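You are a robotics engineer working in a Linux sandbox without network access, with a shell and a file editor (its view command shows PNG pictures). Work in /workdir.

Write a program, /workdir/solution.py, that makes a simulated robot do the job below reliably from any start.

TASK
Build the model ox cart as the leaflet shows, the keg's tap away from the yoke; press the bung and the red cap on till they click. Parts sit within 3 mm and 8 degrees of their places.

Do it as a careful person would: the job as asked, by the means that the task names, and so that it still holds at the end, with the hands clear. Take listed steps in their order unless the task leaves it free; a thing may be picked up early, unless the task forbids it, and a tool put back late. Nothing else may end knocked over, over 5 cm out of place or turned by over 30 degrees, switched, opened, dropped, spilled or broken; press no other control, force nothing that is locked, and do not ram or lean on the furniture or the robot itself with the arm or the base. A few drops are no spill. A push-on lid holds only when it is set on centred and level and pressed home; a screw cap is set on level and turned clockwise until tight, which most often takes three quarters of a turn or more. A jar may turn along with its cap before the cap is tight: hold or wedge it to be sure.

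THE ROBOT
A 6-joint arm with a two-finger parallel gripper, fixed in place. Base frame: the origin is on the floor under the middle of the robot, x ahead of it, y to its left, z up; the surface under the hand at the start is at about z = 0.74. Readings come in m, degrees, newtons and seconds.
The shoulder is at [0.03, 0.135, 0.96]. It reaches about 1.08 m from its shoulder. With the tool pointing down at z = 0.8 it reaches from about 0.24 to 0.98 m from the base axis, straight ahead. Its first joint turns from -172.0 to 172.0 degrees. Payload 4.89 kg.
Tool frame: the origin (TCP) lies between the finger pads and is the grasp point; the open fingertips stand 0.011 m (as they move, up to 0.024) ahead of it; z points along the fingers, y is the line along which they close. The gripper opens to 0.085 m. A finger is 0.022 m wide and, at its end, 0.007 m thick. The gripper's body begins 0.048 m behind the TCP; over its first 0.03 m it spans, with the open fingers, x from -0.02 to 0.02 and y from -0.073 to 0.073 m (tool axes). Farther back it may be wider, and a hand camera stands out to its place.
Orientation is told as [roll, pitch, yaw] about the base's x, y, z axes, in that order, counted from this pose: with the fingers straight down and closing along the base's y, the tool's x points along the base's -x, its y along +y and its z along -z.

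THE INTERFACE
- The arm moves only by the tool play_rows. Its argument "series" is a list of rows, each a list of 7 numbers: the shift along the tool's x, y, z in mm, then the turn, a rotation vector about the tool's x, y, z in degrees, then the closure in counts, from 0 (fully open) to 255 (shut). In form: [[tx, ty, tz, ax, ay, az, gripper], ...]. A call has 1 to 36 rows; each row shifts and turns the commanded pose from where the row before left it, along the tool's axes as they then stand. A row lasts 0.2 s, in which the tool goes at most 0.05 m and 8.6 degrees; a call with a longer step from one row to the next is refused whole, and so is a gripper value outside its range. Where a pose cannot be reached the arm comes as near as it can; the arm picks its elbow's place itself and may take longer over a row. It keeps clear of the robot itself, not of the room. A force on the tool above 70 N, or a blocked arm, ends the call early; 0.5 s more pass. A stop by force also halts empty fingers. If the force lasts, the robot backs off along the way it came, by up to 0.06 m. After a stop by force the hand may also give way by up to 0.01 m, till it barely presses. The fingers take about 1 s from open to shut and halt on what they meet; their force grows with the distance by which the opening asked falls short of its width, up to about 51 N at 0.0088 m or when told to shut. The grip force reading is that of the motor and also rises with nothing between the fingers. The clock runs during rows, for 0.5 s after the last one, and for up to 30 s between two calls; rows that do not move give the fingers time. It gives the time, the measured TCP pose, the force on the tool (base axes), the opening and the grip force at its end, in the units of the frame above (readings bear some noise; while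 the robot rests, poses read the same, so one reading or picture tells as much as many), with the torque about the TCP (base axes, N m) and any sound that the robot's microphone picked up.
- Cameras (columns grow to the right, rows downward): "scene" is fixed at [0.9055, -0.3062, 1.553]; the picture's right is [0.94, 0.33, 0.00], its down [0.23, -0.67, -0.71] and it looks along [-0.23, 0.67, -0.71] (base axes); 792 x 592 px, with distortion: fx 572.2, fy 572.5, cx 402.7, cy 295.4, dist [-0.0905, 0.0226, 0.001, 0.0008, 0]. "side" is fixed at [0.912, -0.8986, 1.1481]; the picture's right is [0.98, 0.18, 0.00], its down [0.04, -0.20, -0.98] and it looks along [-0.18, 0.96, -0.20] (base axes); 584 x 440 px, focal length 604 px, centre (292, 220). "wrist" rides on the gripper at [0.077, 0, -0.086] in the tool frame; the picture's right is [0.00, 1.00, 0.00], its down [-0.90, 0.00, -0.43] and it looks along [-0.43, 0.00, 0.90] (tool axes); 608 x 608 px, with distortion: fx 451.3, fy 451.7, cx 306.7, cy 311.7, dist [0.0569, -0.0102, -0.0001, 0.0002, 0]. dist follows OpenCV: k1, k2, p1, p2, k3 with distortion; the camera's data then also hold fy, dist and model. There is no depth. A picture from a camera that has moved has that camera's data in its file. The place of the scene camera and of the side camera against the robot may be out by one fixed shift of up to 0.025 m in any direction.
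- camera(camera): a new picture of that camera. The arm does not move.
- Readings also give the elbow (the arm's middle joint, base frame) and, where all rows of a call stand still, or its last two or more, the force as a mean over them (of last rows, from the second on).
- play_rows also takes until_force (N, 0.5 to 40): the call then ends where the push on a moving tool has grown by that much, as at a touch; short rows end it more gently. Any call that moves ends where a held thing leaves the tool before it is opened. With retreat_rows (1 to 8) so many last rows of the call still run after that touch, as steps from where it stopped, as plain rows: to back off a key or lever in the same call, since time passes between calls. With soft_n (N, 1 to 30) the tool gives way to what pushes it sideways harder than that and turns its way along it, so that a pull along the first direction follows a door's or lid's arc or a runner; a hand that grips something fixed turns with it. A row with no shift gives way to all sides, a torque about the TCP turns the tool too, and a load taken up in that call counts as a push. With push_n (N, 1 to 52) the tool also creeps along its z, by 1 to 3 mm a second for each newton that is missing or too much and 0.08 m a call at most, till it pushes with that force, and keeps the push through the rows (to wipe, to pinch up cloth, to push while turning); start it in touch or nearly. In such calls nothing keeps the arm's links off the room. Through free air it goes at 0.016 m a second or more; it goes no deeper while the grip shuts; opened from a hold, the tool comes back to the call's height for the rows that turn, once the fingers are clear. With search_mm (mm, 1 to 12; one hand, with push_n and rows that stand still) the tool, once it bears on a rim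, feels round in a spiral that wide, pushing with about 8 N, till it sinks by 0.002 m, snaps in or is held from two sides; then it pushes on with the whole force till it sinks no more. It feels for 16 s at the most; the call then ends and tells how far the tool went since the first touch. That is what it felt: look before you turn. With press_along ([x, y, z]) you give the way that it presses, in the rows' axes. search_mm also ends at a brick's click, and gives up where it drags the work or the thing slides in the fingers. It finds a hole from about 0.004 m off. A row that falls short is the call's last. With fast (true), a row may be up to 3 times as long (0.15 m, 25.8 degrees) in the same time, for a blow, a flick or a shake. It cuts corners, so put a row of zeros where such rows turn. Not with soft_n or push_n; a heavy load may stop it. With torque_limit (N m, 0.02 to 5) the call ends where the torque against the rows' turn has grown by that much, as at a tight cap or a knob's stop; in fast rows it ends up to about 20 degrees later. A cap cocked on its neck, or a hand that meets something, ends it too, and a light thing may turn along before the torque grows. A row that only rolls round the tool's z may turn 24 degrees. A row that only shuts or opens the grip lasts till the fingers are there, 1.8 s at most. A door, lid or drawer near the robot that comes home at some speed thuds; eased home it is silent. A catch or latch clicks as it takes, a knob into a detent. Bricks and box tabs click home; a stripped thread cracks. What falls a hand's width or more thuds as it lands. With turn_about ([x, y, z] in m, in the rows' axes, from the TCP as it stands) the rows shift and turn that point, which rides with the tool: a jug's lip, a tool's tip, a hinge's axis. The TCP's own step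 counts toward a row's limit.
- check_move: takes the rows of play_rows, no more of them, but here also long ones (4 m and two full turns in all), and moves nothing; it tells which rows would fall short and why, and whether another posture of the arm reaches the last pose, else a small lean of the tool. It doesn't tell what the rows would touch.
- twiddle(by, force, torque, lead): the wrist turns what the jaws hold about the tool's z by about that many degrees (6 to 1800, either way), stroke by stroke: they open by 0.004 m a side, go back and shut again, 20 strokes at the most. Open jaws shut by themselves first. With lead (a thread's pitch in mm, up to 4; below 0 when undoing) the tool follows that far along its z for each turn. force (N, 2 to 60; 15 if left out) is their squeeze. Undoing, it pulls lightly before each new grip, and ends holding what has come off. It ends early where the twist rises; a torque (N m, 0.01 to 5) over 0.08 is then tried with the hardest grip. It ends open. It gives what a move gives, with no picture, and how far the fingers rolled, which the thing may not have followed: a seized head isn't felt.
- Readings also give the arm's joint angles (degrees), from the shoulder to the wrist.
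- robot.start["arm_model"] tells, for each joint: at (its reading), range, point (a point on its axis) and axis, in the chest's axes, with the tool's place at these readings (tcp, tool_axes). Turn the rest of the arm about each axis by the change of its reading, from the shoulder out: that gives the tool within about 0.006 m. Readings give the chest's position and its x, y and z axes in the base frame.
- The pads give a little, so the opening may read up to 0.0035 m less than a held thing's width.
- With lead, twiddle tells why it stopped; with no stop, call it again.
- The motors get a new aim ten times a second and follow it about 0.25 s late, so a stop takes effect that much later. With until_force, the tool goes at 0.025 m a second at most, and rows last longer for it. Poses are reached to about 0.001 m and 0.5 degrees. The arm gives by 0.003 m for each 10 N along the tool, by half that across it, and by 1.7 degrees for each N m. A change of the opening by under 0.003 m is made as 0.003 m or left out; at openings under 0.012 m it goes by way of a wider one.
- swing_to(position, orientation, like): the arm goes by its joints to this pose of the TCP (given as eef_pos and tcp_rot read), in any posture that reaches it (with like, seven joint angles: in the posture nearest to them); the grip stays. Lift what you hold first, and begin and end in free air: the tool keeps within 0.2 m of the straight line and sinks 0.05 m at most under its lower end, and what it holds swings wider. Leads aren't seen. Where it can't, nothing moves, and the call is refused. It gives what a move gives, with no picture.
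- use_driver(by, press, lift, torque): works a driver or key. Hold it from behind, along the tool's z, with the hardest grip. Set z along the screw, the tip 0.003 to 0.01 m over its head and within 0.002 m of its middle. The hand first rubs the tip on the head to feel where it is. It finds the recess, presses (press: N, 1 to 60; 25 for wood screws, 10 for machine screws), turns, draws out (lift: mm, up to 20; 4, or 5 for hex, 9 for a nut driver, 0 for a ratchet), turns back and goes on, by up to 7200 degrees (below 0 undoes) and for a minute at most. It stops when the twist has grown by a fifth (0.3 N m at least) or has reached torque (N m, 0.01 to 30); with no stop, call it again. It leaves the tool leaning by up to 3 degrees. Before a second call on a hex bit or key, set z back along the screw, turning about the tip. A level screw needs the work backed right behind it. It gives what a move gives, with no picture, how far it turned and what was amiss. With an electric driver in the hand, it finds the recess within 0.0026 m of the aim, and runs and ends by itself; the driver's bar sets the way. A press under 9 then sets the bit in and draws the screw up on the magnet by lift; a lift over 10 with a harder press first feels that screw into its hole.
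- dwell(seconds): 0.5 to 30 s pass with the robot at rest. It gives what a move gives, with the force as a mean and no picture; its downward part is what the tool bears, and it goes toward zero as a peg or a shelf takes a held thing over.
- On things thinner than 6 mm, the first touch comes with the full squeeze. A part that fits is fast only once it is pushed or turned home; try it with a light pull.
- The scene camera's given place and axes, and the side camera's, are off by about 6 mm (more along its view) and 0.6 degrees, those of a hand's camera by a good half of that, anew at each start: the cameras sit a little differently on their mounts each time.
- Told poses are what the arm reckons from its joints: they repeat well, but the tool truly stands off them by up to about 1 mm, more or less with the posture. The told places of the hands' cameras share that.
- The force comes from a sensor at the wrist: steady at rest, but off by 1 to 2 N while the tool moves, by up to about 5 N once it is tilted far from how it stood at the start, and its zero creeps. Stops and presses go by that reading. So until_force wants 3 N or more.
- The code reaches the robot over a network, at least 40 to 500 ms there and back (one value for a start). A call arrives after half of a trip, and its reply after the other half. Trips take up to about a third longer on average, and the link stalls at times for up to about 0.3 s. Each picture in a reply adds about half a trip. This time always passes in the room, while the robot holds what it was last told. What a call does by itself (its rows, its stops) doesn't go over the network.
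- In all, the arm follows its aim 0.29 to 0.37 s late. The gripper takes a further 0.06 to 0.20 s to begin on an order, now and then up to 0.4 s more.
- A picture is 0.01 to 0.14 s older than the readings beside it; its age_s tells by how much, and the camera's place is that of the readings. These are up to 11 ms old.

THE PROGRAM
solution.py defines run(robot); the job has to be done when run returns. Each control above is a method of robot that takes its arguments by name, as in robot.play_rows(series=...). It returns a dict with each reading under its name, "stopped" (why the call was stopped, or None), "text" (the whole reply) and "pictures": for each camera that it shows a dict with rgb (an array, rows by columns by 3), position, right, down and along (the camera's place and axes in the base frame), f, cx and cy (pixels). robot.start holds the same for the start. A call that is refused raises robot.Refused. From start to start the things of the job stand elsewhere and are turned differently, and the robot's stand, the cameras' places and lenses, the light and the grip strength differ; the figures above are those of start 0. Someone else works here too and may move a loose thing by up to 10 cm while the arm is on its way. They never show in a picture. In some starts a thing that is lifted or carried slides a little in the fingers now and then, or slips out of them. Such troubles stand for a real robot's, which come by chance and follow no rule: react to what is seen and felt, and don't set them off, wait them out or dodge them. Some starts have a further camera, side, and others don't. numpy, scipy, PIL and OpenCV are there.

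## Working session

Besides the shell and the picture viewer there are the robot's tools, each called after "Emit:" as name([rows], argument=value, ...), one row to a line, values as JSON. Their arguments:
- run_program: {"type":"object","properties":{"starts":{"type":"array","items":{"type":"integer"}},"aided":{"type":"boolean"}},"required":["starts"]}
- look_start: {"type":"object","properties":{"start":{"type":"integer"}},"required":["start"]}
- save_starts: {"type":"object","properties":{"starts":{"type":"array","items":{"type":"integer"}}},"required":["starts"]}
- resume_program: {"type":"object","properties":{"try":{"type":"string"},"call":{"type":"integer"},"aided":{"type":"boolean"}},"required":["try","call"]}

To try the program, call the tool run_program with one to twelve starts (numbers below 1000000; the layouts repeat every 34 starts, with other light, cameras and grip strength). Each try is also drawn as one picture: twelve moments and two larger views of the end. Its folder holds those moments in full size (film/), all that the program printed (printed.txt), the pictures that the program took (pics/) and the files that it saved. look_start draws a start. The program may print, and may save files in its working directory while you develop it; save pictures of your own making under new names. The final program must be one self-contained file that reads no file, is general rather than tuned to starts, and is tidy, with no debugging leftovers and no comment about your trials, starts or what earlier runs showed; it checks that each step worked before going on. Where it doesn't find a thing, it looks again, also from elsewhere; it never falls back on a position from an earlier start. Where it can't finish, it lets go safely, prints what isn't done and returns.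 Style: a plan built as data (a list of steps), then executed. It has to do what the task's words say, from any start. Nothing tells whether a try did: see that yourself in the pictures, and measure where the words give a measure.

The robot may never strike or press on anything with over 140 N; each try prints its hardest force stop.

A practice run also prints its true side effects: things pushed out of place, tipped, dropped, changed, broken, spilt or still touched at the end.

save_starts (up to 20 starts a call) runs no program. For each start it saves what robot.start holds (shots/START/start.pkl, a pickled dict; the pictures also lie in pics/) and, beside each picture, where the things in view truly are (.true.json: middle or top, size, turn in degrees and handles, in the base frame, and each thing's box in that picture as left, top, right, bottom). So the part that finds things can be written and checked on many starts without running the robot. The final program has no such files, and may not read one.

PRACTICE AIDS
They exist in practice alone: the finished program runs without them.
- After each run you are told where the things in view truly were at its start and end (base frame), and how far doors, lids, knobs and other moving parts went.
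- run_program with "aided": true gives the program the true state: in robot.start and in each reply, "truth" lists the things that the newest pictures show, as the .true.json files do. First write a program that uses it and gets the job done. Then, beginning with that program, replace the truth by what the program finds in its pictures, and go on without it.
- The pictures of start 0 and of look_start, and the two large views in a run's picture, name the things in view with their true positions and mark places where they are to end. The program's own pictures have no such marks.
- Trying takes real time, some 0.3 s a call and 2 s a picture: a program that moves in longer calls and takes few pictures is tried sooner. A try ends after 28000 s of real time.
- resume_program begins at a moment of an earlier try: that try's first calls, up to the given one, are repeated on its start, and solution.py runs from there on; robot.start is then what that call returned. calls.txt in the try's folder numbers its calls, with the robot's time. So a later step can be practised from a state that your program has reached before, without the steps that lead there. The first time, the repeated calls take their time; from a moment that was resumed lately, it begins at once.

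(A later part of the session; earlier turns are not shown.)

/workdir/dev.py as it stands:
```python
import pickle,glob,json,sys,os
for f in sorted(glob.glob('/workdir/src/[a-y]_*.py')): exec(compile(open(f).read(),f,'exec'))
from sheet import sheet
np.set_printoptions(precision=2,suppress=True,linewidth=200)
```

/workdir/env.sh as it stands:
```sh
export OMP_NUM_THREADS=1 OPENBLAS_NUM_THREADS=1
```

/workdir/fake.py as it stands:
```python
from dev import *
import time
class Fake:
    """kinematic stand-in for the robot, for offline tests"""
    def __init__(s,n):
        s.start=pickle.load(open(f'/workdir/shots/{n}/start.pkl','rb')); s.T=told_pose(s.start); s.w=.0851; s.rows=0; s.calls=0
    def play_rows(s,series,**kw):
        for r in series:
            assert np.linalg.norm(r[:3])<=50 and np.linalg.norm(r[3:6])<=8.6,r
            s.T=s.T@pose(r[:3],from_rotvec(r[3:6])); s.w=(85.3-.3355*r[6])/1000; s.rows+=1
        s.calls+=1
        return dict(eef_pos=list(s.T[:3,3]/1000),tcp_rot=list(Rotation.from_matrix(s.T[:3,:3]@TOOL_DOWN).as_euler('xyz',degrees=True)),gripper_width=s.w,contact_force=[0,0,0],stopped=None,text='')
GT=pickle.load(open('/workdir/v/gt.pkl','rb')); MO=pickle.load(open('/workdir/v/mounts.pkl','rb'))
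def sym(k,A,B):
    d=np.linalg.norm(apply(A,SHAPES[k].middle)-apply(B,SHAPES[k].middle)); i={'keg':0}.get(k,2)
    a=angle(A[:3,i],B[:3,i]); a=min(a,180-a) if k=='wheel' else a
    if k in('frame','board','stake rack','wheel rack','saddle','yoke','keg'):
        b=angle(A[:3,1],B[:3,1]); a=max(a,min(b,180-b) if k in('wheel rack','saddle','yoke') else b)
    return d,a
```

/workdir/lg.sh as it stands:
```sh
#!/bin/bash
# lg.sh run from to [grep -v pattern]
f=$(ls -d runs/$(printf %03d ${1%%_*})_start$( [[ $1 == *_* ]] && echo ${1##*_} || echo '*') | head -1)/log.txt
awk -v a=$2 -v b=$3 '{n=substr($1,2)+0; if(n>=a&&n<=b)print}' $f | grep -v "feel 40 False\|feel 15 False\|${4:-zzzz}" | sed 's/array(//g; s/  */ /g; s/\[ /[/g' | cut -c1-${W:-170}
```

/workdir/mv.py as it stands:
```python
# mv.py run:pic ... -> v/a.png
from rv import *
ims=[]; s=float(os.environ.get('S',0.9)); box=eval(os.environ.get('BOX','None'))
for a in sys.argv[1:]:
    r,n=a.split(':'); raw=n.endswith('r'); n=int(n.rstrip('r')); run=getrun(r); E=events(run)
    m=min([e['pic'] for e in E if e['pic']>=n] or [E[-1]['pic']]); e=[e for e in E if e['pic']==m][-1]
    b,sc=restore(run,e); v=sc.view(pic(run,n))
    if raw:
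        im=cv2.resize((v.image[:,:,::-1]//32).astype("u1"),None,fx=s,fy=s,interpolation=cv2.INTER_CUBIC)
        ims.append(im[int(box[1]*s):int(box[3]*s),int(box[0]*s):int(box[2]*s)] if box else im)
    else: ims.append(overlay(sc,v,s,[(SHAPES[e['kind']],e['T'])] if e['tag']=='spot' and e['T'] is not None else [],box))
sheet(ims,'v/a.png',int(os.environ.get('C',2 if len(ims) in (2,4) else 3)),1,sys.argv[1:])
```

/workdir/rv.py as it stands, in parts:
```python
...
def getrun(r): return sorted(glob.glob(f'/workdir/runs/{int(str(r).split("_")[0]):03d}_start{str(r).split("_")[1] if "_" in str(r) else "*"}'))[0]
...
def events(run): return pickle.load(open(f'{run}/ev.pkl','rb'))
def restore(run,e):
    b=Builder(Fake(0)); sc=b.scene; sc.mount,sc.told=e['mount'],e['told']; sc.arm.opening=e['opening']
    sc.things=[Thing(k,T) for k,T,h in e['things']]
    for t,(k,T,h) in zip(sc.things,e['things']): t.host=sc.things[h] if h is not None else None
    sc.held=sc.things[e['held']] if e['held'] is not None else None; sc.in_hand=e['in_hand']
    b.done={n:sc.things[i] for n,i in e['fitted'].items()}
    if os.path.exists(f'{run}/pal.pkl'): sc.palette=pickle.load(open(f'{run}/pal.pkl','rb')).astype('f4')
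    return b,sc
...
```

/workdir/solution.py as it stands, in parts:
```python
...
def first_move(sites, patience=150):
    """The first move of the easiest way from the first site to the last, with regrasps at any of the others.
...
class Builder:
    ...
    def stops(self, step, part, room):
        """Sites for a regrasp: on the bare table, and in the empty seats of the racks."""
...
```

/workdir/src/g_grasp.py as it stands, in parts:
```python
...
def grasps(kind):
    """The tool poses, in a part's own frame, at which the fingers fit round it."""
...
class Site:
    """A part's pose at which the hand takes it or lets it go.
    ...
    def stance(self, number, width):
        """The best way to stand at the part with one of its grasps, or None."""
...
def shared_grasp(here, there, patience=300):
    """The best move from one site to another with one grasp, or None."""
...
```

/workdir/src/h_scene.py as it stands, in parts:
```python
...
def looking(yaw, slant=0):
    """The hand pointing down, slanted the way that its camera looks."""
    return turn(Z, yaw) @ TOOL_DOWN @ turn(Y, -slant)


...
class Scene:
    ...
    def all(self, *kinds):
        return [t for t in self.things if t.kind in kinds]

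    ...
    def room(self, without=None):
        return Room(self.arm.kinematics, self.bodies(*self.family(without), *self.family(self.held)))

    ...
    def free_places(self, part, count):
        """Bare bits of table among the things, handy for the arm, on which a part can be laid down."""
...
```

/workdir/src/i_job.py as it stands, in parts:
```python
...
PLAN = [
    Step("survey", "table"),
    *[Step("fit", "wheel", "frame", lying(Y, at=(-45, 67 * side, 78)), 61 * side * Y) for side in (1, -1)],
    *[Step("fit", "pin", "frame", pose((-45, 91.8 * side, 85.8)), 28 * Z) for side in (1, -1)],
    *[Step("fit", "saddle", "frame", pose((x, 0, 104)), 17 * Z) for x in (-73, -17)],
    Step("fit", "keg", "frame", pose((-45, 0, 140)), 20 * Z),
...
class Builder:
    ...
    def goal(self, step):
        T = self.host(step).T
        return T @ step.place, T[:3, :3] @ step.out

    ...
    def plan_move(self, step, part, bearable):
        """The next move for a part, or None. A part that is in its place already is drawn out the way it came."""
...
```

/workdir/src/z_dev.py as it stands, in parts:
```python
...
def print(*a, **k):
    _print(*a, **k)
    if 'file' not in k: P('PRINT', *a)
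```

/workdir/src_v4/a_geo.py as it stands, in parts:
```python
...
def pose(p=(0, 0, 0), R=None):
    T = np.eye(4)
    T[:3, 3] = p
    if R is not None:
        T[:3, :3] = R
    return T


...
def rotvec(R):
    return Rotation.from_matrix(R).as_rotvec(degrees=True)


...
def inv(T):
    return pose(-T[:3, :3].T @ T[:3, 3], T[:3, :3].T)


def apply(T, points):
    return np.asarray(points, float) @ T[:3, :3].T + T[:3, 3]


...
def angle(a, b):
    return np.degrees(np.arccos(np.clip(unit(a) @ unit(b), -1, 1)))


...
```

```bash
cd /workdir; grep -n "PRINT\|CHAOS\|nudge\|SKIP" runs/021_start23/log.txt | cut -c1-150; W=170 ./lg.sh 21_23 36 110 | head -70
```

```text
29:[51 p20 296s] PRINT fit wheel: the frame is not where it was
64:[109 p35 488s] nudge pin [-189.05  -13.87    6.49]
67:[116 p35 522s]   nudged True [-210.31  -35.11    6.54] 46.4 20
70:[126 p39 552s] nudge pin [-185.27   -7.11    6.52]
73:[132 p39 586s]   nudged True [-212.99  -35.32    6.58] 44.5 20
76:[141 p43 614s] nudge pin [-183.09    0.22    6.51]
79:[148 p43 653s]   nudged True [-208.64  -42.72    6.59] 44.1 20
82:[157 p47 682s] nudge pin [-181.64    7.86    6.35]
85:[163 p47 717s]   nudged True [-207.3   -35.      6.43] 42.1 20
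88:[172 p51 745s] nudge pin [-179.39   11.05    6.44]
91:[178 p51 777s]   nudged True [-208.96  -40.49    6.54] 36.7 20
94:[187 p55 805s] nudge pin [-180.58   12.85    6.54]
98:[193 p55 831s]   nudged True [-186.1     4.35    6.55] 30.8 20
100:[198 p57 847s] nudge pin [-181.17   15.33    6.26]
104:[205 p57 878s]   nudged True [-186.5     5.93    6.28] 21.8 20
106:[210 p59 895s] nudge pin [-184.28   11.39    6.8 ]
110:[216 p59 927s]   nudged True [-190.05    1.26    6.82] 28.1 20
111:[216 p59 927s] PRINT fit pin: the pin is not in its place
114:[223 p61 946s] nudge pin [-183.83   13.49    6.5 ]
118:[229 p61 977s]   nudged True [-190.      3.21    6.52] 21.8 20
120:[234 p63 994s] nudge pin [-172.61   15.42    6.75]
124:[240 p63 1027s]   nudged True [-177.48    5.77    6.76] 26.9 20
127:[246 p65 1047s] nudge pin [-170.62   20.21    6.22]
131:[253 p65 1091s]   nudged True [-183.11   -1.5     6.26] 28.9 20
133:[258 p67 1108s] nudge pin [-173.02   -1.55    6.49]
137:[264 p67 1142s]   nudged True [-181.33  -10.14    6.51] 28.1 20
139:[269 p69 1161s] nudge pin [-169.33   -8.26    6.15]
144:[275 p69 1200s]   nudged True [-179.36  -16.02    6.17] 32.0 20
155:[302 p75 1301s] nudge pin [-199.61  -95.96    6.55]
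158:[309 p75 1346s]   nudged True [-217.12  -27.34    6.45] 47.6 0
160:[314 p77 1362s] nudge pin [-216.91  -26.94    6.43]
161:[314 p77 1363s]   nudged False [-216.91  -26.94    6.43] 84.6 20
162:[314 p77 1363s] PRINT fit pin: the pin is not in its place
191:[393 p100 1591s] CHAOS pin [-55.74  98.77 185.16]
192:[393 p100 1591s] PRINT fit pin: let go on purpose
212:[436 p109 1727s] PRINT fit pin: the arm was stopped on its way
214:[438 p109 1730s] SKIP fit pin
238:[483 p120 1840s] nudge saddle [ 235.81 -115.98    6.48]
239:[483 p120 1840s]   nudged False [ 235.81 -115.98    6.48] 85.0 20
246:[500 p123 1875s] CHAOS saddle [ 50.03  15.22 185.29]
247:[500 p123 1875s] PRINT fit saddle: let go on purpose
251:[511 p127 1897s] nudge saddle [ 34.38  10.61 110.73]
252:[511 p127 1897s]   nudged False [ 34.38  10.61 110.73] 84.2 20
254:[517 p129 1922s] nudge saddle [ 235.93 -116.28    6.91]
255:[517 p129 1922s]   nudged False [ 235.93 -116.28    6.91] 84.2 20
256:[517 p129 1922s] PRINT fit saddle: the hand can't get at the saddle
314:[658 p168 2290s] nudge bung [454.06  99.01   8.99]
318:[664 p168 2316s]   nudged True [457.63  88.27   8.99] 26.1 35
320:[669 p170 2330s] nudge bung [455.   106.38   9.11]
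323:[675 p170 2359s]   nudged True [482.42  -0.54   9.14] 26.9 35
326:[684 p174 2385s] nudge bung [455.85 111.45   9.08]
329:[690 p174 2412s]   nudged True [484.25   4.11   9.12] 26.9 35
334:[702 p179 2444s] PRINT fit bung: the bung is not where it was
339:[711 p182 2466s] PRINT fit bung: the bung is not where it was
355:[776 p201 2626s] CHAOS bung [-28.56 -20.62 226.23]
356:[776 p201 2626s] PRINT fit bung: let go on purpose
367:[863 p242 2791s] PRINT fit bung: a bung is not to be seen
369:[865 p242 2794s] SKIP fit bung
386:[886 p247 2842s] CHAOS stake [-227.68    5.56  213.44]
387:[886 p247 2842s] PRINT fit stake: let go on purpose
395:[969 p286 3008s] PRINT fit stake: a stake is not to be seen
403:[1071 p336 3197s] PRINT fit stake: a stake is not to be seen
409:[1147 p373 3340s] PRINT fit stake: a stake is not to be seen
411:[1149 p373 3345s] SKIP fit stake
473:[1237 p389 3580s] CHAOS yoke [160.14   0.9  185.91]
474:[1237 p389 3580s] PRINT fit yoke: let go on purpose
479:[1255 p396 3625s] nudge yoke [194.66   4.79  16.04]
482:[1261 p396 3665s]   nudged True [194.39  88.38  16.05] 0.0 20
484:[1266 p398 3678s] nudge yoke [187.    83.28  16.61]
485:[1266 p398 3678s]   nudged False [187.    83.28  16.61] 84.6 20
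486:[1266 p398 3678s] PRINT fit yoke: the hand can't get at the yoke
491:[1298 p413 3738s] nudge yoke [187.31  83.2   17.58]
492:[1298 p413 3738s]   nudged False [187.31  83.2   17.58] 84.6 20
493:[1298 p413 3738s] PRINT fit yoke: the hand can't get at the yoke
496:[1304 p415 3752s] nudge yoke [187.31  83.27  17.44]
497:[1304 p415 3752s]   nudged False [187.31  83.27  17.44] 84.6 20
498:[1304 p415 3752s] PRINT fit yoke: the hand can't get at the yoke
500:[1306 p415 3756s] PRINT Not done: skip pin, skip bung, skip stake, fit yoke, fit cap, press cap, check cart
[36 p17 107s] reckon [2.07 0.67 0.17 -0.03 0.04 -0.02]
[36 p17 138s] spot keg 17 0.91 [851. 352. 786.]
[36 p17 162s] spot saddle 17 0.82 [726. 199. 746.]
[36 p17 183s] spot saddle 17 0.8 [1018. 111. 751.]
[36 p17 198s] spot pin 17 0.87 [486. 573. 746.]
[36 p17 210s] spot pin 17 0.81 [600. 784. 746.]
[36 p17 221s] spot bung 17 0.81 [1029. 197. 749.]
[36 p17 233s] spot cap 17 0.94 [623. 257. 740.]
[36 p17 233s] survey [76.57 -3.94 -88.52] [0.37 -0.39 -0.08] [('frame', [632.0, 452.0]), ('board', [870.0, 233.0]), ('stake rack', [440.0, 724.0]), ('wheel rack', [348.0,
[36 p17 234s] take wheel [364.45 635.44 805.16] cost 0.3 tilt 0 0 ((0, 44, 0), [0., 0., 1.]), 12) open 23 23
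[39 p18 259s] reckon [-1.14 0.06 0.24 -0.09 -0.05 -0.06]
[39 p18 259s] refit wheel True 0.85 [-0.23 0.44 -0.19 0.13 -0.06 0.11]
[42 p18 265s] feel 8 False before [0.24 0.48 -0.15] after [-0.05 0.6 -0.11 0.18 -0.01 -0.13] [0.1 -0.1 0.6]
[44 p18 271s] held 12.1 [-0.1 -0.1 -1.7] [-0.41 0. -0.12 -0. -0.07 0. ]
[47 p19 284s] sight 0.93 4 [0.04 -0.22 2.95 0.44 0.08 0.02]
[47 p19 284s] refit frame True 0.8 [-0.16 -0.42 0.04 -0.02 0.02 -0.11]
[49 p19 291s] feel 9 True before [-0.55 -0.04 -0.02] after [5.9 6.84 1.79 0.31 -0.31 0.37] [0.6 0.2 1.2]
[50 p20 292s] sight 0.91 4 [-0.04 -0.06 5.27 0.07 -0.18 0.08]
[50 p20 292s] refit frame False 0.31 [0. 0. 0. 0. 0. 0.]
[51 p20 296s] feel 25 False before [0. 0. 0.] after [-0.31 -0.83 -1.45 -0.3 0.19 -0.1 ] [-0.1 -0.1 -1. ]
[51 p20 296s] PRINT fit wheel: the frame is not where it was
[55 p21 309s] sight 0.96 4 [-0.18 0.18 0.06 -0.43 -0.23 -0.15]
[57 p21 317s] feel 7 False before [-0.26 0.17 0.27] after [0.13 0.24 1.29 -0.3 0.3 -0.06] [-0.3 -0.2 2. ]
[64 p23 333s] spot frame 2 0.87 [-1.97 -1.55 -0.07 -0.02 -0.01 0.54]
[68 p25 346s] spot wheel 2 0.84 [-0.18 0.12 0.22 -30.45 -65.39 0.23]
[68 p25 347s] take wheel [364.07 635.49 804.67] cost 0.3 tilt 0 0 ((0, 44, 0), [0., 0., 1.]), 12) open 23 23
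[71 p26 355s] refit wheel True 0.79 [0.25 -0.05 -0.06 0.14 0.35 -0.07]
[74 p26 361s] feel 8 False before [-0.05 0.32 -0.23] after [0.02 1.14 -0.53 -0.11 0.1 -0.09] [0. -0.3 0.7]
[76 p26 367s] held 12.1 [0.1 0.1 -1.7] [0.28 0. -1.23 -0. 0.04 0. ]
[80 p27 392s] sight 0.94 4 [-0.01 0.01 0.07 0.08 -0.01 -0. ]
[80 p27 392s] refit frame True 0.84 [-0. -0.55 0.1 0.02 0. -0.07]
[82 p27 399s] feel 9 False before [0.03 0.37 -0.95] after [-0.36 0.33 -0.28 0.09 -0. -0.13] [0.4 0.6 -0.1]
[83 p28 401s] sight 0.93 4 [-0.11 -0. 0.09 -0.01 -0.14 0.13]
[83 p28 401s] refit frame True 0.83 [-0.1 -0.12 0.1 -0.05 0.04 0.07]
[84 p28 410s] feel 9 False before [0. 0. 0.] after [0.41 -0.16 -0.11 0. 0. 0. ] [1.3 0.7 0.3]
[87 p29 415s] refit frame True 0.91 [0.08 -0.07 -0.05 -0.07 -0.03 -0. ]
[87 p29 415s] sits wheel True 0.85 [0.05 -0.27 -0.05] [0.14 -0.21 -0. ]
[87 p29 416s] take wheel [332.07 566.68 805.18] cost 0.3 tilt 0 0 ((0, 44, 0), [0., 0., 1.]), 12) open 23 23
[90 p30 422s] refit wheel True 0.83 [-0.06 0.17 -0.5 -0.05 0.06 -0.04]
[92 p30 426s] feel 8 False before [0.3 -0.64 -0.47] after [-0.47 -1.01 -0.78 0.18 -0.16 -0.11] [0.2 -0.3 -0.2]
[94 p30 434s] held 12.1 [0.2 -0.3 -1.5] [-0.23 -0. -0.88 0. -0.34 -0. ]
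[97 p31 445s] sight 0.93 4 [-0.06 -0.08 3.34 0.27 -0.13 -0.01]
[97 p31 445s] refit frame True 0.69 [0.3 -0.27 0.1 -0.03 0.05 -0.5 ]
[99 p31 452s] feel 9 False before [-0.34 -0.13 -0.58] after [0.83 0.11 -0.62 -0.13 -0.18 0.02] [-1.1 -0.3 -0.1]
[100 p32 455s] sight 0.95 4 [-0.01 0.02 0.02 0. -0.01 0.04]
[100 p32 455s] refit frame True 0.78 [-0.26 0.73 -0.11 0.12 -0.09 0.5 ]
[101 p32 465s] feel 9 False before [0. 0. 0.] after [-0.76 -0.56 0.41 0.14 0. 0. ] [-1.5 0. 0. ]
[104 p33 470s] refit frame True 0.91 [0.14 -0. 0.09 0.06 -0.09 0. ]
[104 p33 470s] sits wheel True 0.77 [0.26 -0.3 -0.75] [-0.2 -0.29 0. ]
[109 p35 483s] spot pin 2 0.88 [-0.15 0.31 -0.53 0.11 -0.35 -0.09]
[109 p35 488s] nudge pin [-189.05 -13.87 6.49]
```

```bash
cd /workdir; . ./env.sh; W=190 ./lg.sh 21_23 109 150 | head -24; S=0.8 C=2 python mv.py 21_23:34r 21_23:35r 21_23:36r 21_23:38r
```

```text
[109 p35 483s] spot pin 2 0.88 [-0.15 0.31 -0.53 0.11 -0.35 -0.09]
[109 p35 488s] nudge pin [-189.05 -13.87 6.49]
[114 p35 519s] feel 7 False before [0.24 -0.08 0.06] after [-0.06 -0.31 -0.12 -0.05 -0.01 -0.14] [0.4 0.3 0.3]
[116 p35 522s] feel 10 False before [-0.06 -0.31 -0.12] after [0.64 -0.31 -0.62 0.01 0.12 0.26] [0.5 0.2 -0.2]
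[116 p35 522s] nudged True [-210.31 -35.11 6.54] 46.4 20
[121 p37 533s] spot pin 2 0.9 [37.47 2.49 -0.33 0.13 0. 3.16]
[126 p39 548s] spot pin 2 0.89 [-0.01 0.05 0.38 31.34 21.7 -0.06]
[126 p39 552s] nudge pin [-185.27 -7.11 6.52]
[130 p39 581s] feel 7 False before [0.39 0.39 -0.06] after [0.46 -0.78 -0.12 -0.02 -0.12 0.16] [0.7 0.2 0.1]
[132 p39 586s] feel 10 False before [0.46 -0.78 -0.22] after [1.06 -0.78 0.38 -0.02 -0.12 0.16] [-0.2 0.4 -0.4]
[132 p39 586s] nudged True [-212.99 -35.32 6.58] 44.5 20
[137 p41 598s] spot pin 2 0.91 [46.14 4.54 -0.11 -30.77 -23.17 5.26]
[141 p43 610s] spot pin 2 0.93 [0.02 0.04 0.1 0.53 0.07 -0. ]
[141 p43 614s] nudge pin [-183.09 0.22 6.51]
[146 p43 649s] feel 7 False before [0.21 -0.37 0.1 ] after [-0.1 0.01 -0.25 0.09 0.02 0.19] [-0.2 0.1 0. ]
[148 p43 653s] feel 10 False before [-0. 0.11 -0.15] after [0.3 0.21 -0.15 0.09 0.02 0.19] [0.2 0. -0.1]
[148 p43 653s] nudged True [-208.64 -42.72 6.59] 44.1 20
```

View /workdir/v/a.png

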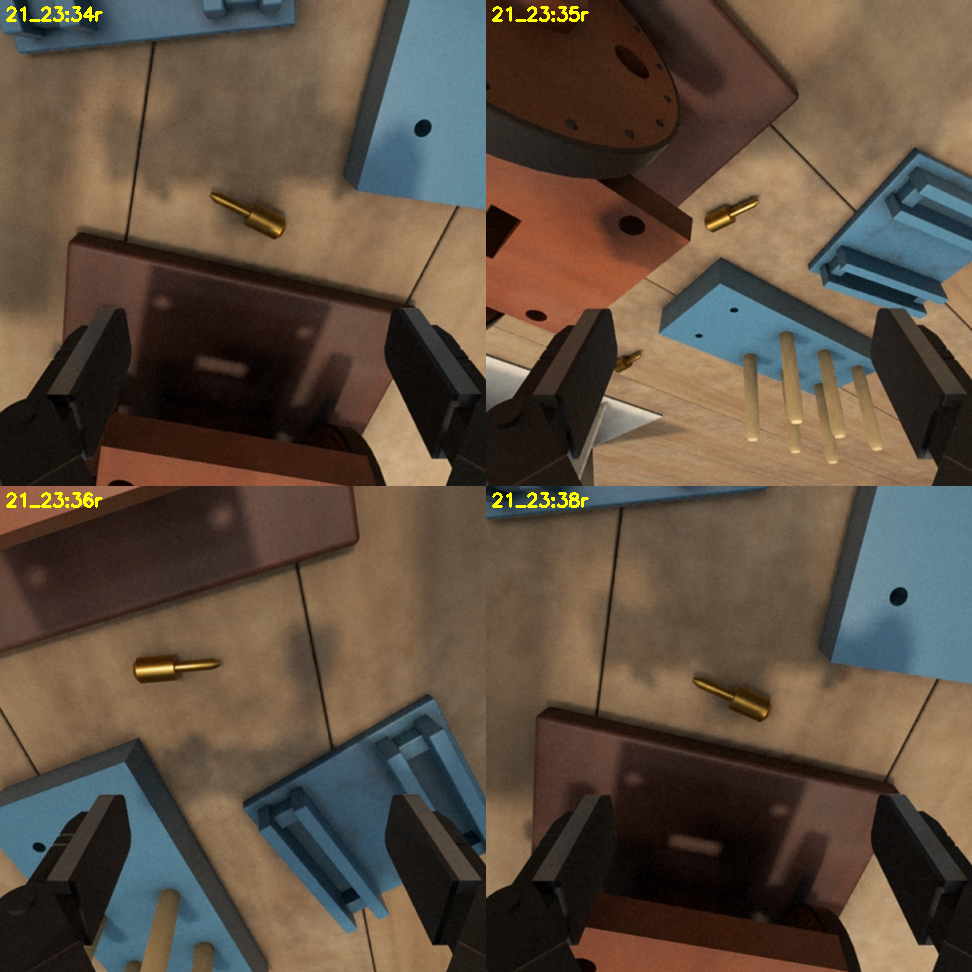

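```bash
cd /workdir; . ./env.sh; W=190 ./lg.sh 21_23 275 395 | head -50; cat > t40.py <<'E'
from rv import *
run=getrun('21_23'); e=[e for e in events(run) if e['tag']=='nudge'][0]
b,sc=restore(run,e); F=sc.all('frame')[0].T; print(F[:3,3], rotvec(F[:3,:3]))
for t in sc.things: print(t.kind, apply(inv(F),t.middle).round(), end='; ')
part=sc.all('pin')[0]; room=sc.room(part); step=PLAN[3]; T,out=b.goal(step)
here=Site(room,'pin',part.T); there=Site(room,'pin',T,out,[],step)
print(np.isfinite(here.least).sum(), np.isfinite(there.least).sum())
G=grasps('pin')[0]
for name,s in (('here',here),('there',there)):
    ok=[(round(st.cost,1),n,round(angle(st.tool[:3,2],-Z))) for n in np.flatnonzero(np.isfinite(s.least)) if (st:=s.stance(n,G[n].pinch.width))]
    print(name,len(ok),sorted(ok)[:12])
print(shared_grasp(here,there))
print(sc.free_places(part,10))
sc.arm.aim=pose((400,600,1000),looking(0))
m=b.plan_move(step,part,13); print(m and m.cost, len(b.shunned))
E
python t40.py
```

```text
[275 p69 1200s] feel 10 False before [0.1 0. 0. ] after [1.1 0.3 0. 0. 0. 0. ] [-0.2 -0.1 0.4]
[275 p69 1200s] nudged True [-179.36 -16.02 6.17] 32.0 20
[280 p71 1213s] spot pin 2 0.87 [9.37 -7.41 0.68 -0.54 -0.41 2.91]
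[280 p71 1219s] take pin [500.16 556.79 746.29] cost 10.1 tilt 45 45 ((0, 0, 14.5), [0., 1., 0.]), 13) open 24 24
[283 p72 1233s] refit pin True 0.85 [0.09 -0.31 -0.42 -1.27 0.08 0.31]
[286 p72 1240s] feel 8 False before [-0.08 -0.06 -0.15] after [-0.42 0.01 0.19 0.01 0.16 0.1 ] [-0.1 0.8 1.2]
[288 p72 1245s] held 12.9 [-0.4 0.7 0.7] [-0.2 -0. 0.2 -0. 0.01 -0. ]
[292 p73 1264s] sight 0.95 4 [-1.61 -0.23 2.75 -0.07 1.16 0.09]
[294 p73 1272s] feel 7 False before [0. 0.18 -0.66] after [0.2 -0.24 0.46 -0.26 -0.17 0.06] [0.9 1. 0.7]
[302 p75 1293s] spot pin 2 0.94 [-4.89 -3.42 1.06 0.12 -0.28 0.51]
[302 p75 1301s] nudge pin [-199.61 -95.96 6.55]
[307 p75 1343s] feel 7 False before [-0.11 0.06 0.46] after [0.38 0.76 0.38 -0.2 -0.17 -0.17] [-0.5 -0.5 0.4]
[309 p75 1346s] feel 10 False before [0.48 0.66 0.48] after [0.48 0.56 0.58 -0.2 -0.17 -0.17] [-0.2 -0.4 -0.3]
[309 p75 1346s] nudged True [-217.12 -27.34 6.45] 47.6 0
[314 p77 1358s] spot pin 2 0.92 [0.41 0.14 -0.02 0.54 -179.37 -0.11]
[314 p77 1362s] nudge pin [-216.91 -26.94 6.43]
[314 p77 1363s] nudged False [-216.91 -26.94 6.43] 84.6 20
[314 p77 1363s] PRINT fit pin: the pin is not in its place
[316 p77 1370s] feel 10 False before [0.1 0. 0.2] after [0.2 -0.1 0.6 -0. 0. 0. ] [0.1 0. 0.1]
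[342 p90 1415s] spot frame 13 0.78 [3.28 -2.78 0.27 -0.03 0.11 0.03]
[346 p92 1431s] spot pin 2 0.88 [-0.07 0.07 -0.11 -0.14 -0.07 0.17]
[346 p92 1437s] take pin [456.18 582.73 745.72] cost 0.0 tilt 0 0 ((0, 0, 9.5), [0., 1., 0.]), 13) open 24 24
[348 p93 1445s] refit pin True 0.89 [0.12 -0.08 0.11 -0.19 -0.05 -0.2 ]
[351 p93 1451s] feel 8 False before [-0.03 -0.3 -0.12] after [0.36 -0.03 -0.78 0.19 -0.04 -0.06] [-0.1 0. 1.3]
[353 p93 1457s] held 12.5 [0. -0.1 -0.1] [-0.03 0. -0.55 -0. -0.19 0. ]
[355 p94 1463s] sight 0.99 4 [0.08 -0.01 -0.01 0.03 0.24 0.07]
[357 p94 1470s] feel 7 False before [0.25 0.42 -0.66] after [0.36 0.2 1.46 0.15 -0.06 0.13] [-0.8 -0.3 5.6]
[365 p96 1490s] spot pin 2 0.94 [0. 0.09 0.07 0.57 -179.87 -0.3 ]
[365 p96 1494s] take pin [425.35 525.34 746. ] cost 11.1 tilt 53 37 ((0, 0, 16), [0., 1., 0.]), 13) open 24 24
[370 p97 1511s] refit pin True 0.8 [-0.16 0.1 -0.24 0.07 0.01 0.14]
[372 p97 1516s] feel 8 False before [-0.28 0.08 0.16] after [0.3 -0.29 -0.68 -0.19 0.3 0.01] [1.2 1.5 0.9]
[374 p97 1521s] held 12.5 [1.8 1.5 -0.3] [0.75 -0. -0.13 0. 0.19 0. ]
[378 p98 1539s] sight 0.99 4 [0.08 -0.12 -0.08 0.34 0.18 -0.25]
[378 p98 1539s] refit stake rack True 0.9 [-0.07 0.45 -0.05 0.07 -0.03 -0.06]
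[380 p98 1547s] feel 9 False before [0.28 -0.29 -0.47] after [-0.4 -0.39 2.33 0.28 0.05 -0.05] [-0.1 -0.3 6.6]
[383 p99 1553s] refit stake rack True 0.88 [0.13 0.19 -0.08 0.03 -0.01 -0.01]
[383 p99 1553s] sits pin True 0.61 [-0.12 -0.06 -0.07] [0.42 -0.94 0. ]
[383 p99 1554s] take pin [514.67 697.15 766.46] cost 1.4 tilt 1 0 ((0, 0, 9.5), [0., 1., 0.]), 13) open 24 24
[385 p100 1565s] refit pin True 0.49 [-0.11 -0.95 -0. 0.12 0.49 -0.41]
[387 p100 1571s] feel 8 False before [-0.02 0.12 -0.32] after [-0.16 -0.38 -0.65 -0.07 -0.09 -0.04] [-0.1 -0.4 0.9]
[389 p100 1577s] held 12.5 [0.3 -0.4 -0.1] [0.42 0. -0.56 -0. 0.05 0. ]
[393 p100 1591s] CHAOS pin [-55.74 98.77 185.16]
[393 p100 1591s] PRINT fit pin: let go on purpose
[395 p100 1594s] feel 10 False before [0.1 -0.4 -0.7] after [0. -0.7 -1.4 0. 0. 0. ] [-0.2 -0.5 0. ]
[630.14 450.21 739.55] [  0.08  -0.06 -44.38]
frame [ 0. -0. 63.]; board [323.  12.  26.]; yoke [418.  11.  48.]; stake rack [-327.   63.   14.]; stake [-409.   30.   60.]; stake [-414.   79.   60.]; stake [-359.   35.   60.]; stake [-364.   84.   60.]; stake [-309.   40.   60.]; stake [-314.   89.   60.]; wheel rack [-307.  -89.   14.]; wheel [-45. -68.  78.]; wheel [-45.  67.  78.]; leaflet [-177.  418.  136.]; leaflet [343. 269. 136.]; keg [235.  75.  47.]; saddle [ 240. -115.    7.]; saddle [514.  29.  16.]; pin [-189.  -14.    6.]; pin [-255.  217.    6.]; bung [458.  99.   9.]; cap [ 129. -143.   10.]; 610 560
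here 99 [(np.float64(0.0), np.int64(768), 0), (np.float32(0.0), np.int64(778), 0), (np.float32(0.0), np.int64(1557), 3), (np.float32(0.0), np.int64(1563), 0), (np.float32(0.0), np.int64(1567), 0), (np.float32(0.0), np.int64(1573), 0), (np.float32(0.0), np.int64(1577), 0), (np.float32(0.0), np.int64(1593), 3), (np.float32(0.0), np.int64(1597), 3), (np.float64(0.0), np.int64(1708), 0), (np.float64(0.0), np.int64(1718), 0), (np.float32(0.0), np.int64(1738), 3)]
there 144 [(np.float64(0.0), np.int64(16), 0), (np.float64(0.0), np.int64(19), 0), (np.float64(0.0), np.int64(186), 0), (np.float64(0.0), np.int64(189), 0), (np.float64(0.0), np.int64(196), 0), (np.float64(0.0), np.int64(199), 0), (np.float64(0.0), np.int64(366), 0), (np.float64(0.0), np.int64(369), 0), (np.float64(0.0), np.int64(372), 0), (np.float64(0.0), np.int64(375), 0), (np.float32(0.0), np.int64(376), 0), (np.float32(0.0), np.int64(379), 0)]
None
[array([700., 675., 740.]), array([450., 575., 740.]), array([775., 600., 740.]), array([525., 850., 740.]), array([575., 725., 740.]), array([800., 475., 740.]), array([675., 800., 740.]), array([900., 600., 740.]), array([975., 675., 740.])]
None 0
```

```bash
cd /workdir; . ./env.sh; cat >> t40.py <<'E'
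import solution as S_
old=S_.shared_grasp
sites=[here,*b.stops(step,part,room),there]
def sg(a,c,*k):
    r=old(a,c,*k); print((sites.index(a),sites.index(c)), r and round(float(r.cost),1), end='; '); return r
S_.shared_grasp=sg
print(len(sites)); t0=time.time(); m=S_.first_move(sites,400); print(m and m.cost, time.time()-t0)
E
python t40.py | tail -3 | cut -c1-5000; head -20 fake.py
```

```text
None 0
76
(73, 75) 1.4; (0, 15) 6.4; (15, 73) None; (0, 45) 6.5; (45, 73) None; (0, 9) 6.1; (9, 73) None; (0, 46) 8.8; (0, 39) 6.2; (39, 73) None; (0, 13) 6.1; (13, 73) None; (74, 75) 1.4; (13, 74) None; (0, 47) 6.1; (47, 73) None; (0, 37) 6.8; (37, 73) None; (0, 7) 6.4; (7, 73) None; (0, 16) 6.4; (16, 73) None; (0, 23) 6.4; (23, 73) None; (0, 40) 6.4; (40, 73) None; (40, 74) None; (0, 5) 6.7; (5, 73) None; (13, 46) 0.0; (46, 73) None; (0, 21) 6.8; (21, 73) None; (0, 38) 10.6; (0, 14) 6.4; (14, 73) None; (0, 11) 6.1; (11, 73) None; (11, 38) 0.0; (38, 73) None; (0, 12) 6.1; (12, 73) None; (11, 31) 2.5; (31, 73) None; (0, 29) 7.6; (29, 73) None; (12, 22) 2.1; (22, 73) None; (13, 6) 2.8; (6, 73) None; (11, 30) 4.8; (9, 30) 6.3; (47, 30) 4.9; (0, 44) 6.1; (44, 73) None; (44, 30) 4.8; (39, 30) 4.9; (30, 73) None; (12, 55) 5.3; (55, 73) None; (11, 62) None; (44, 62) None; (12, 54) 14.0; (12, 62) None; (0, 53) 10.9; (53, 73) None; (40, 62) None; (40, 61) None; (14, 54) 13.6; (54, 73) None; (0, 61) None; (13, 61) None; (9, 61) None; (47, 61) None; (39, 61) None; (15, 61) None; (16, 61) None; (23, 61) None; (7, 61) None; (5, 61) None; (37, 61) None; (21, 61) None; (12, 61) None; (14, 62) None; (45, 61) None; (29, 61) None; (14, 61) None; (9, 62) None; (47, 62) None; (13, 62) None; (39, 62) None; (15, 62) None; None 3.7678399085998535
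from dev import *
import time
class Fake:
    """kinematic stand-in for the robot, for offline tests"""
    def __init__(s,n):
        s.start=pickle.load(open(f'/workdir/shots/{n}/start.pkl','rb')); s.T=told_pose(s.start); s.w=.0851; s.rows=0; s.calls=0
    def play_rows(s,series,**kw):
        for r in series:
            assert np.linalg.norm(r[:3])<=50 and np.linalg.norm(r[3:6])<=8.6,r
            s.T=s.T@pose(r[:3],from_rotvec(r[3:6])); s.w=(85.3-.3355*r[6])/1000; s.rows+=1
        s.calls+=1
        return dict(eef_pos=list(s.T[:3,3]/1000),tcp_rot=list(Rotation.from_matrix(s.T[:3,:3]@TOOL_DOWN).as_euler('xyz',degrees=True)),gripper_width=s.w,contact_force=[0,0,0],stopped=None,text='')
GT=pickle.load(open('/workdir/v/gt.pkl','rb')); MO=pickle.load(open('/workdir/v/mounts.pkl','rb'))
def sym(k,A,B):
    d=np.linalg.norm(apply(A,SHAPES[k].middle)-apply(B,SHAPES[k].middle)); i={'keg':0}.get(k,2)
    a=angle(A[:3,i],B[:3,i]); a=min(a,180-a) if k=='wheel' else a
    if k in('frame','board','stake rack','wheel rack','saddle','yoke','keg'):
        b=angle(A[:3,1],B[:3,1]); a=max(a,min(b,180-b) if k in('wheel rack','saddle','yoke') else b)
    return d,a
```

```bash
cd /workdir; . ./env.sh; for s in 20 22 25 26; do echo == $s; grep "PRINT\|CHAOS\|nudge\|SKIP\|TEXT" runs/021_start$s/log.txt | grep -v "on purpose" | sed 's/  */ /g' | cut -c1-150; done
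```

```text
== 20
[110 p32 441s] TEXT stopped in row 8: the held thing left the tool; the commanded pose is now the measured one ['heard: thud'] [0.6, -1.3, 1.1]
[110 p32 441s] PRINT fit pin: the arm was stopped on its way
[176 p47 630s] CHAOS saddle [-42.92 -4.38 186.15]
[279 p72 904s] TEXT None ['heard: thud'] [1.0, -0.9, 1.0]
[281 p72 906s] CHAOS bung [ 25.76 -22.84 225.92]
[366 p113 1075s] PRINT fit bung: a bung is not to be seen
[483 p169 1305s] PRINT fit bung: a bung is not to be seen
[576 p212 1493s] PRINT fit bung: a bung is not to be seen
[578 p212 1497s] SKIP fit bung
[598 p217 1551s] TEXT None ['heard: thud'] [0.0, 0.0, -0.2]
[600 p217 1553s] CHAOS stake [-181.32 10.83 213.32]
[679 p254 1694s] PRINT fit stake: a stake is not to be seen
[783 p304 1854s] PRINT fit stake: a stake is not to be seen
[861 p341 1970s] PRINT fit stake: a stake is not to be seen
[863 p341 1974s] SKIP fit stake
[951 p357 2181s] CHAOS yoke [228.97 40.84 186.16]
[962 p361 2208s] nudge yoke [170.9 36.66 21.66]
[966 p361 2239s] TEXT stopped in row 2: the held thing left the tool; the commanded pose is now the measured one [] [1.1, -0.9, 0.3]
[969 p361 2247s] nudged True [175.93 54.87 21.68] 41.9 20
[974 p363 2257s] nudge yoke [164.74 47.77 22.03]
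[978 p363 2294s] TEXT stopped in row 2: the held thing left the tool; the commanded pose is now the measured one [] [1.2, -1.3, 2.4]
[981 p363 2300s] nudged True [173.04 63.97 22.05] 44.5 20
[986 p365 2312s] nudge yoke [154.52 58.5 22.71]
[990 p365 2345s] TEXT stopped in row 1: the held thing left the tool; the commanded pose is now the measured one [] [1.0, -0.5, 1.7]
[993 p365 2354s] nudged True [178.18 90.01 22.75] 36.7 20
[1004 p369 2386s] nudge yoke [146.39 71.07 21.66]
[1011 p369 2456s] nudged True [177.42 95.66 21.7 ] 52.0 0
[1026 p372 2504s] TEXT stopped in row 3: the held thing left the tool; the commanded pose is now the measured one [] [1.1, -0.4, 0.3]
[1026 p372 2504s] PRINT fit yoke: the arm was stopped on its way
[1163 p409 2853s] CHAOS cap [158.43 -1.91 185.45]
[1210 p419 3004s] TEXT None ['heard: snap'] [1.0, -2.8, 16.8]
[1229 p426 3059s] PRINT check cart: the keg is out of place
[1268 p438 3174s] PRINT check cart: the stake is out of place
[1276 p441 3190s] PRINT fit stake: the stake is not where it was
[1285 p444 3209s] PRINT fit stake: the stake is not where it was
[1377 p483 3389s] PRINT check cart: the stake is out of place
[1383 p485 3406s] nudge stake [ -4.11 -34.31 110.8 ]
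[1389 p485 3444s] nudged True [-17.5 -37.96 110.82] 0.0 45
[1395 p487 3465s] nudge stake [ -9.91 -35.37 110.83]
[1402 p487 3502s] nudged True [-23.43 -38.99 110.84] 0.0 58
[1407 p489 3522s] nudge stake [-15.45 -36.81 110.68]
[1407 p489 3525s] nudged False [-15.45 -36.81 110.68] 85.1 20
[1407 p489 3525s] PRINT fit stake: the hand can't get at the stake
[1413 p491 3548s] nudge stake [-15.51 -36.99 110.61]
[1413 p491 3552s] nudged False [-15.51 -36.99 110.61] 85.1 20
[1413 p491 3552s] PRINT fit stake: the hand can't get at the stake
[1446 p506 3618s] nudge stake [-15.51 -36.76 110.58]
[1446 p506 3622s] nudged False [-15.51 -36.76 110.58] 85.1 20
[1446 p506 3622s] PRINT fit stake: the hand can't get at the stake
[1452 p508 3646s] nudge stake [-15.56 -36.77 110.79]
[1452 p508 3649s] nudged False [-15.56 -36.77 110.79] 85.1 20
[1452 p508 3649s] PRINT fit stake: the hand can't get at the stake
[1454 p508 3658s] SKIP fit stake
[1467 p514 3694s] PRINT check cart: the stake is out of place
[1503 p525 3788s] PRINT check cart: the stake is out of place
[1519 p532 3829s] nudge stake [-17.4 55.67 107.16]
[1519 p532 3830s] nudged False [-17.4 55.67 107.16] 85.1 0
[1519 p532 3830s] PRINT fit stake: the hand can't get at the stake
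[1525 p534 3854s] nudge stake [-17.33 55.23 107.07]
[1525 p534 3855s] nudged False [-17.33 55.23 107.07] 85.1 0
[1525 p534 3855s] PRINT fit stake: the hand can't get at the stake
[1557 p549 3920s] nudge stake [-17.28 55.91 106.98]
[1557 p549 3921s] nudged False [-17.28 55.91 106.98] 85.1 0
[1557 p549 3921s] PRINT fit stake: the hand can't get at the stake
[1563 p551 3945s] nudge stake [-17.15 55.87 106.48]
[1563 p551 3947s] nudged False [-17.15 55.87 106.48] 85.1 0
[1563 p551 3947s] PRINT fit stake: the hand can't get at the stake
[1565 p551 3954s] SKIP fit stake
[1574 p555 3983s] PRINT Not done: skip bung, skip stake, skip stake, skip stake
== 22
[106 p32 496s] TEXT None ['heard: thud'] [-0.4, 1.1, 0.8]
[108 p32 499s] CHAOS pin [-17.49 176.6 184.38]
[185 p49 742s] TEXT None ['heard: thud'] [0.6, 0.3, 0.0]
[187 p49 745s] CHAOS saddle [ 9.65 60.58 184.79]
[198 p53 775s] nudge saddle [10.32 23.28 23.51]
[198 p53 778s] nudged False [10.32 23.28 23.51] 84.8 20
[224 p60 860s] nudge saddle [10.81 24.39 23.48]
[224 p60 862s] nudged False [10.81 24.39 23.48] 84.8 20
[224 p60 862s] PRINT fit saddle: the hand can't get at the saddle
[230 p62 879s] nudge saddle [11.12 24.46 23.64]
[230 p62 882s] nudged False [11.12 24.46 23.64] 84.8 20
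[230 p62 882s] PRINT fit saddle: the hand can't get at the saddle
[262 p77 955s] nudge saddle [11.11 24.41 23.13]
[262 p77 957s] nudged False [11.11 24.41 23.13] 84.8 20
[262 p77 957s] PRINT fit saddle: the hand can't get at the saddle
[268 p79 975s] nudge saddle [11.11 24.49 22.86]
[268 p79 977s] nudged False [11.11 24.49 22.86] 84.8 20
[268 p79 977s] PRINT fit saddle: the hand can't get at the saddle
[270 p79 984s] PRINT Not done: fit saddle, fit keg, fit bung, press bung, check cart, fit stake, fit stake, fit stake, fit stake, fit stake, fit stake
== 25
[122 p35 565s] PRINT fit pin: there is no free way for the arm
[188 p49 756s] CHAOS saddle [ 2.83 32.57 185.18]
[275 p70 993s] TEXT None ['heard: thud, thud'] [2.0, -0.2, -1.8]
[276 p70 995s] TEXT None ['heard: thud, thud'] [2.1, -0.2, -1.8]
[277 p70 996s] CHAOS bung [ 36.48 -39.4 224.63]
[367 p113 1184s] PRINT fit bung: a bung is not to be seen
[490 p173 1438s] PRINT fit bung: a bung is not to be seen
[579 p216 1610s] PRINT fit bung: a bung is not to be seen
[581 p216 1615s] SKIP fit bung
[601 p221 1674s] TEXT None ['heard: thud'] [0.9, -1.1, -1.6]
[603 p221 1677s] CHAOS stake [-190.54 31.69 212.99]
[685 p260 1823s] PRINT fit stake: a stake is not to be seen
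[792 p312 1985s] PRINT fit stake: a stake is not to be seen
[869 p349 2116s] PRINT fit stake: a stake is not to be seen
[871 p349 2121s] SKIP fit stake
[959 p365 2338s] TEXT None ['heard: thud'] [0.1, -1.2, -0.5]
[961 p365 2340s] CHAOS yoke [145.45 0.97 185.58]
[1024 p379 2523s] TEXT None ['heard: thud'] [0.5, -1.4, -0.8]
[1026 p379 2526s] CHAOS cap [170.6 -8.65 185.01]
[1038 p382 2559s] PRINT fit cap: the cap is not where it was
[1075 p398 2637s] PRINT fit cap: the cap is not where it was
[1087 p401 2672s] PRINT fit cap: the cap is not where it was
[1089 p401 2675s] PRINT Not done: skip bung, skip stake, fit cap, press cap, check cart
== 26
[91 p28 416s] CHAOS pin [-90.91 61.33 185.84]
[177 p69 597s] PRINT fit pin: a pin is not to be seen
[279 p119 788s] PRINT fit pin: a pin is not to be seen
[356 p156 943s] PRINT fit pin: a pin is not to be seen
[358 p156 947s] SKIP fit pin
[395 p164 1049s] CHAOS saddle [ 35.06 51.38 186.13]
[525 p193 1441s] TEXT None ['heard: thud, thud'] [-0.8, -0.2, 0.7]
[527 p193 1444s] CHAOS bung [ -8.98 -22.42 226.19]
[583 p206 1611s] TEXT None ['heard: snap'] [-1.3, -2.8, 27.2]
[606 p211 1672s] TEXT None ['heard: thud'] [0.0, 0.8, 0.1]
[608 p211 1675s] CHAOS stake [-163.46 -29.4 213.49]
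[687 p248 1809s] PRINT fit stake: a stake is not to be seen
[789 p298 1963s] PRINT fit stake: a stake is not to be seen
[870 p337 2115s] PRINT fit stake: a stake is not to be seen
[872 p337 2119s] SKIP fit stake
[958 p353 2343s] TEXT None ['heard: thud'] [-0.1, 0.9, 0.1]
[960 p353 2346s] CHAOS yoke [194.5 3.79 186.68]
[967 p355 2361s] nudge yoke [195.75 -19.86 9.3 ]
[974 p355 2392s] nudged True [ 178.63 -127.17 9.25] 69.8 20
[983 p359 2415s] nudge yoke [193.3 0.54 9.29]
[990 p359 2445s] nudged True [178.92 -96.68 9.24] 54.199999999999996 20
[999 p363 2471s] nudge yoke [191.99 24. 10.26]
[1006 p363 2507s] nudged True [181.47 103.39 10.27] 52.699999999999996 20
[1015 p367 2535s] nudge yoke [195.63 1.94 8.71]
[1022 p367 2581s] nudged True [180.56 120.1 8.72] 60.8 20
[1031 p371 2606s] nudge yoke [198.08 -22.5 10.7 ]
[1037 p371 2654s] nudged True [ 210.81 -141.34 10.68] 67.3 20
[1052 p378 2694s] nudge yoke [194.29 -0.06 8.57]
[1058 p378 2719s] nudged True [ 208.75 -117.86 8.56] 63.5 20
[1076 p385 2758s] nudge yoke [191.98 28.96 10.49]
[1083 p385 2787s] nudged True [183.12 108.12 10.5 ] 70.7 20
[1083 p385 2787s] PRINT fit yoke: the yoke is not in its place
[1116 p400 2848s] nudge yoke [196.84 2.65 8.89]
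[1123 p400 2887s] nudged True [ 179.01 -117.54 8.83] 63.5 20
[1177 p426 3010s] nudge yoke [195.48 29.63 9.13]
[1183 p426 3051s] nudged True [158.94 121.96 9.11] 68.8 20
[1192 p430 3075s] nudge yoke [185. 3.93 8.57]
[1195 p430 3092s] TEXT stopped in row 2: the held thing left the tool; the commanded pose is now the measured one [] [-0.1, 0.4, 1.4]
[1198 p430 3103s] nudged True [195.39 -95.61 8.56] 66.3 20
[1215 p437 3150s] nudge yoke [181.62 31.11 10.35]
[1223 p437 3183s] nudged True [194.9 -92.73 10.33] 0.0 20
[1254 p444 3278s] PRINT fit yoke: the yoke is not where it was
[1265 p447 3309s] PRINT fit yoke: the yoke is not where it was
[1267 p447 3312s] PRINT Not done: skip pin, skip stake, fit yoke, fit cap, press cap, check cart
```

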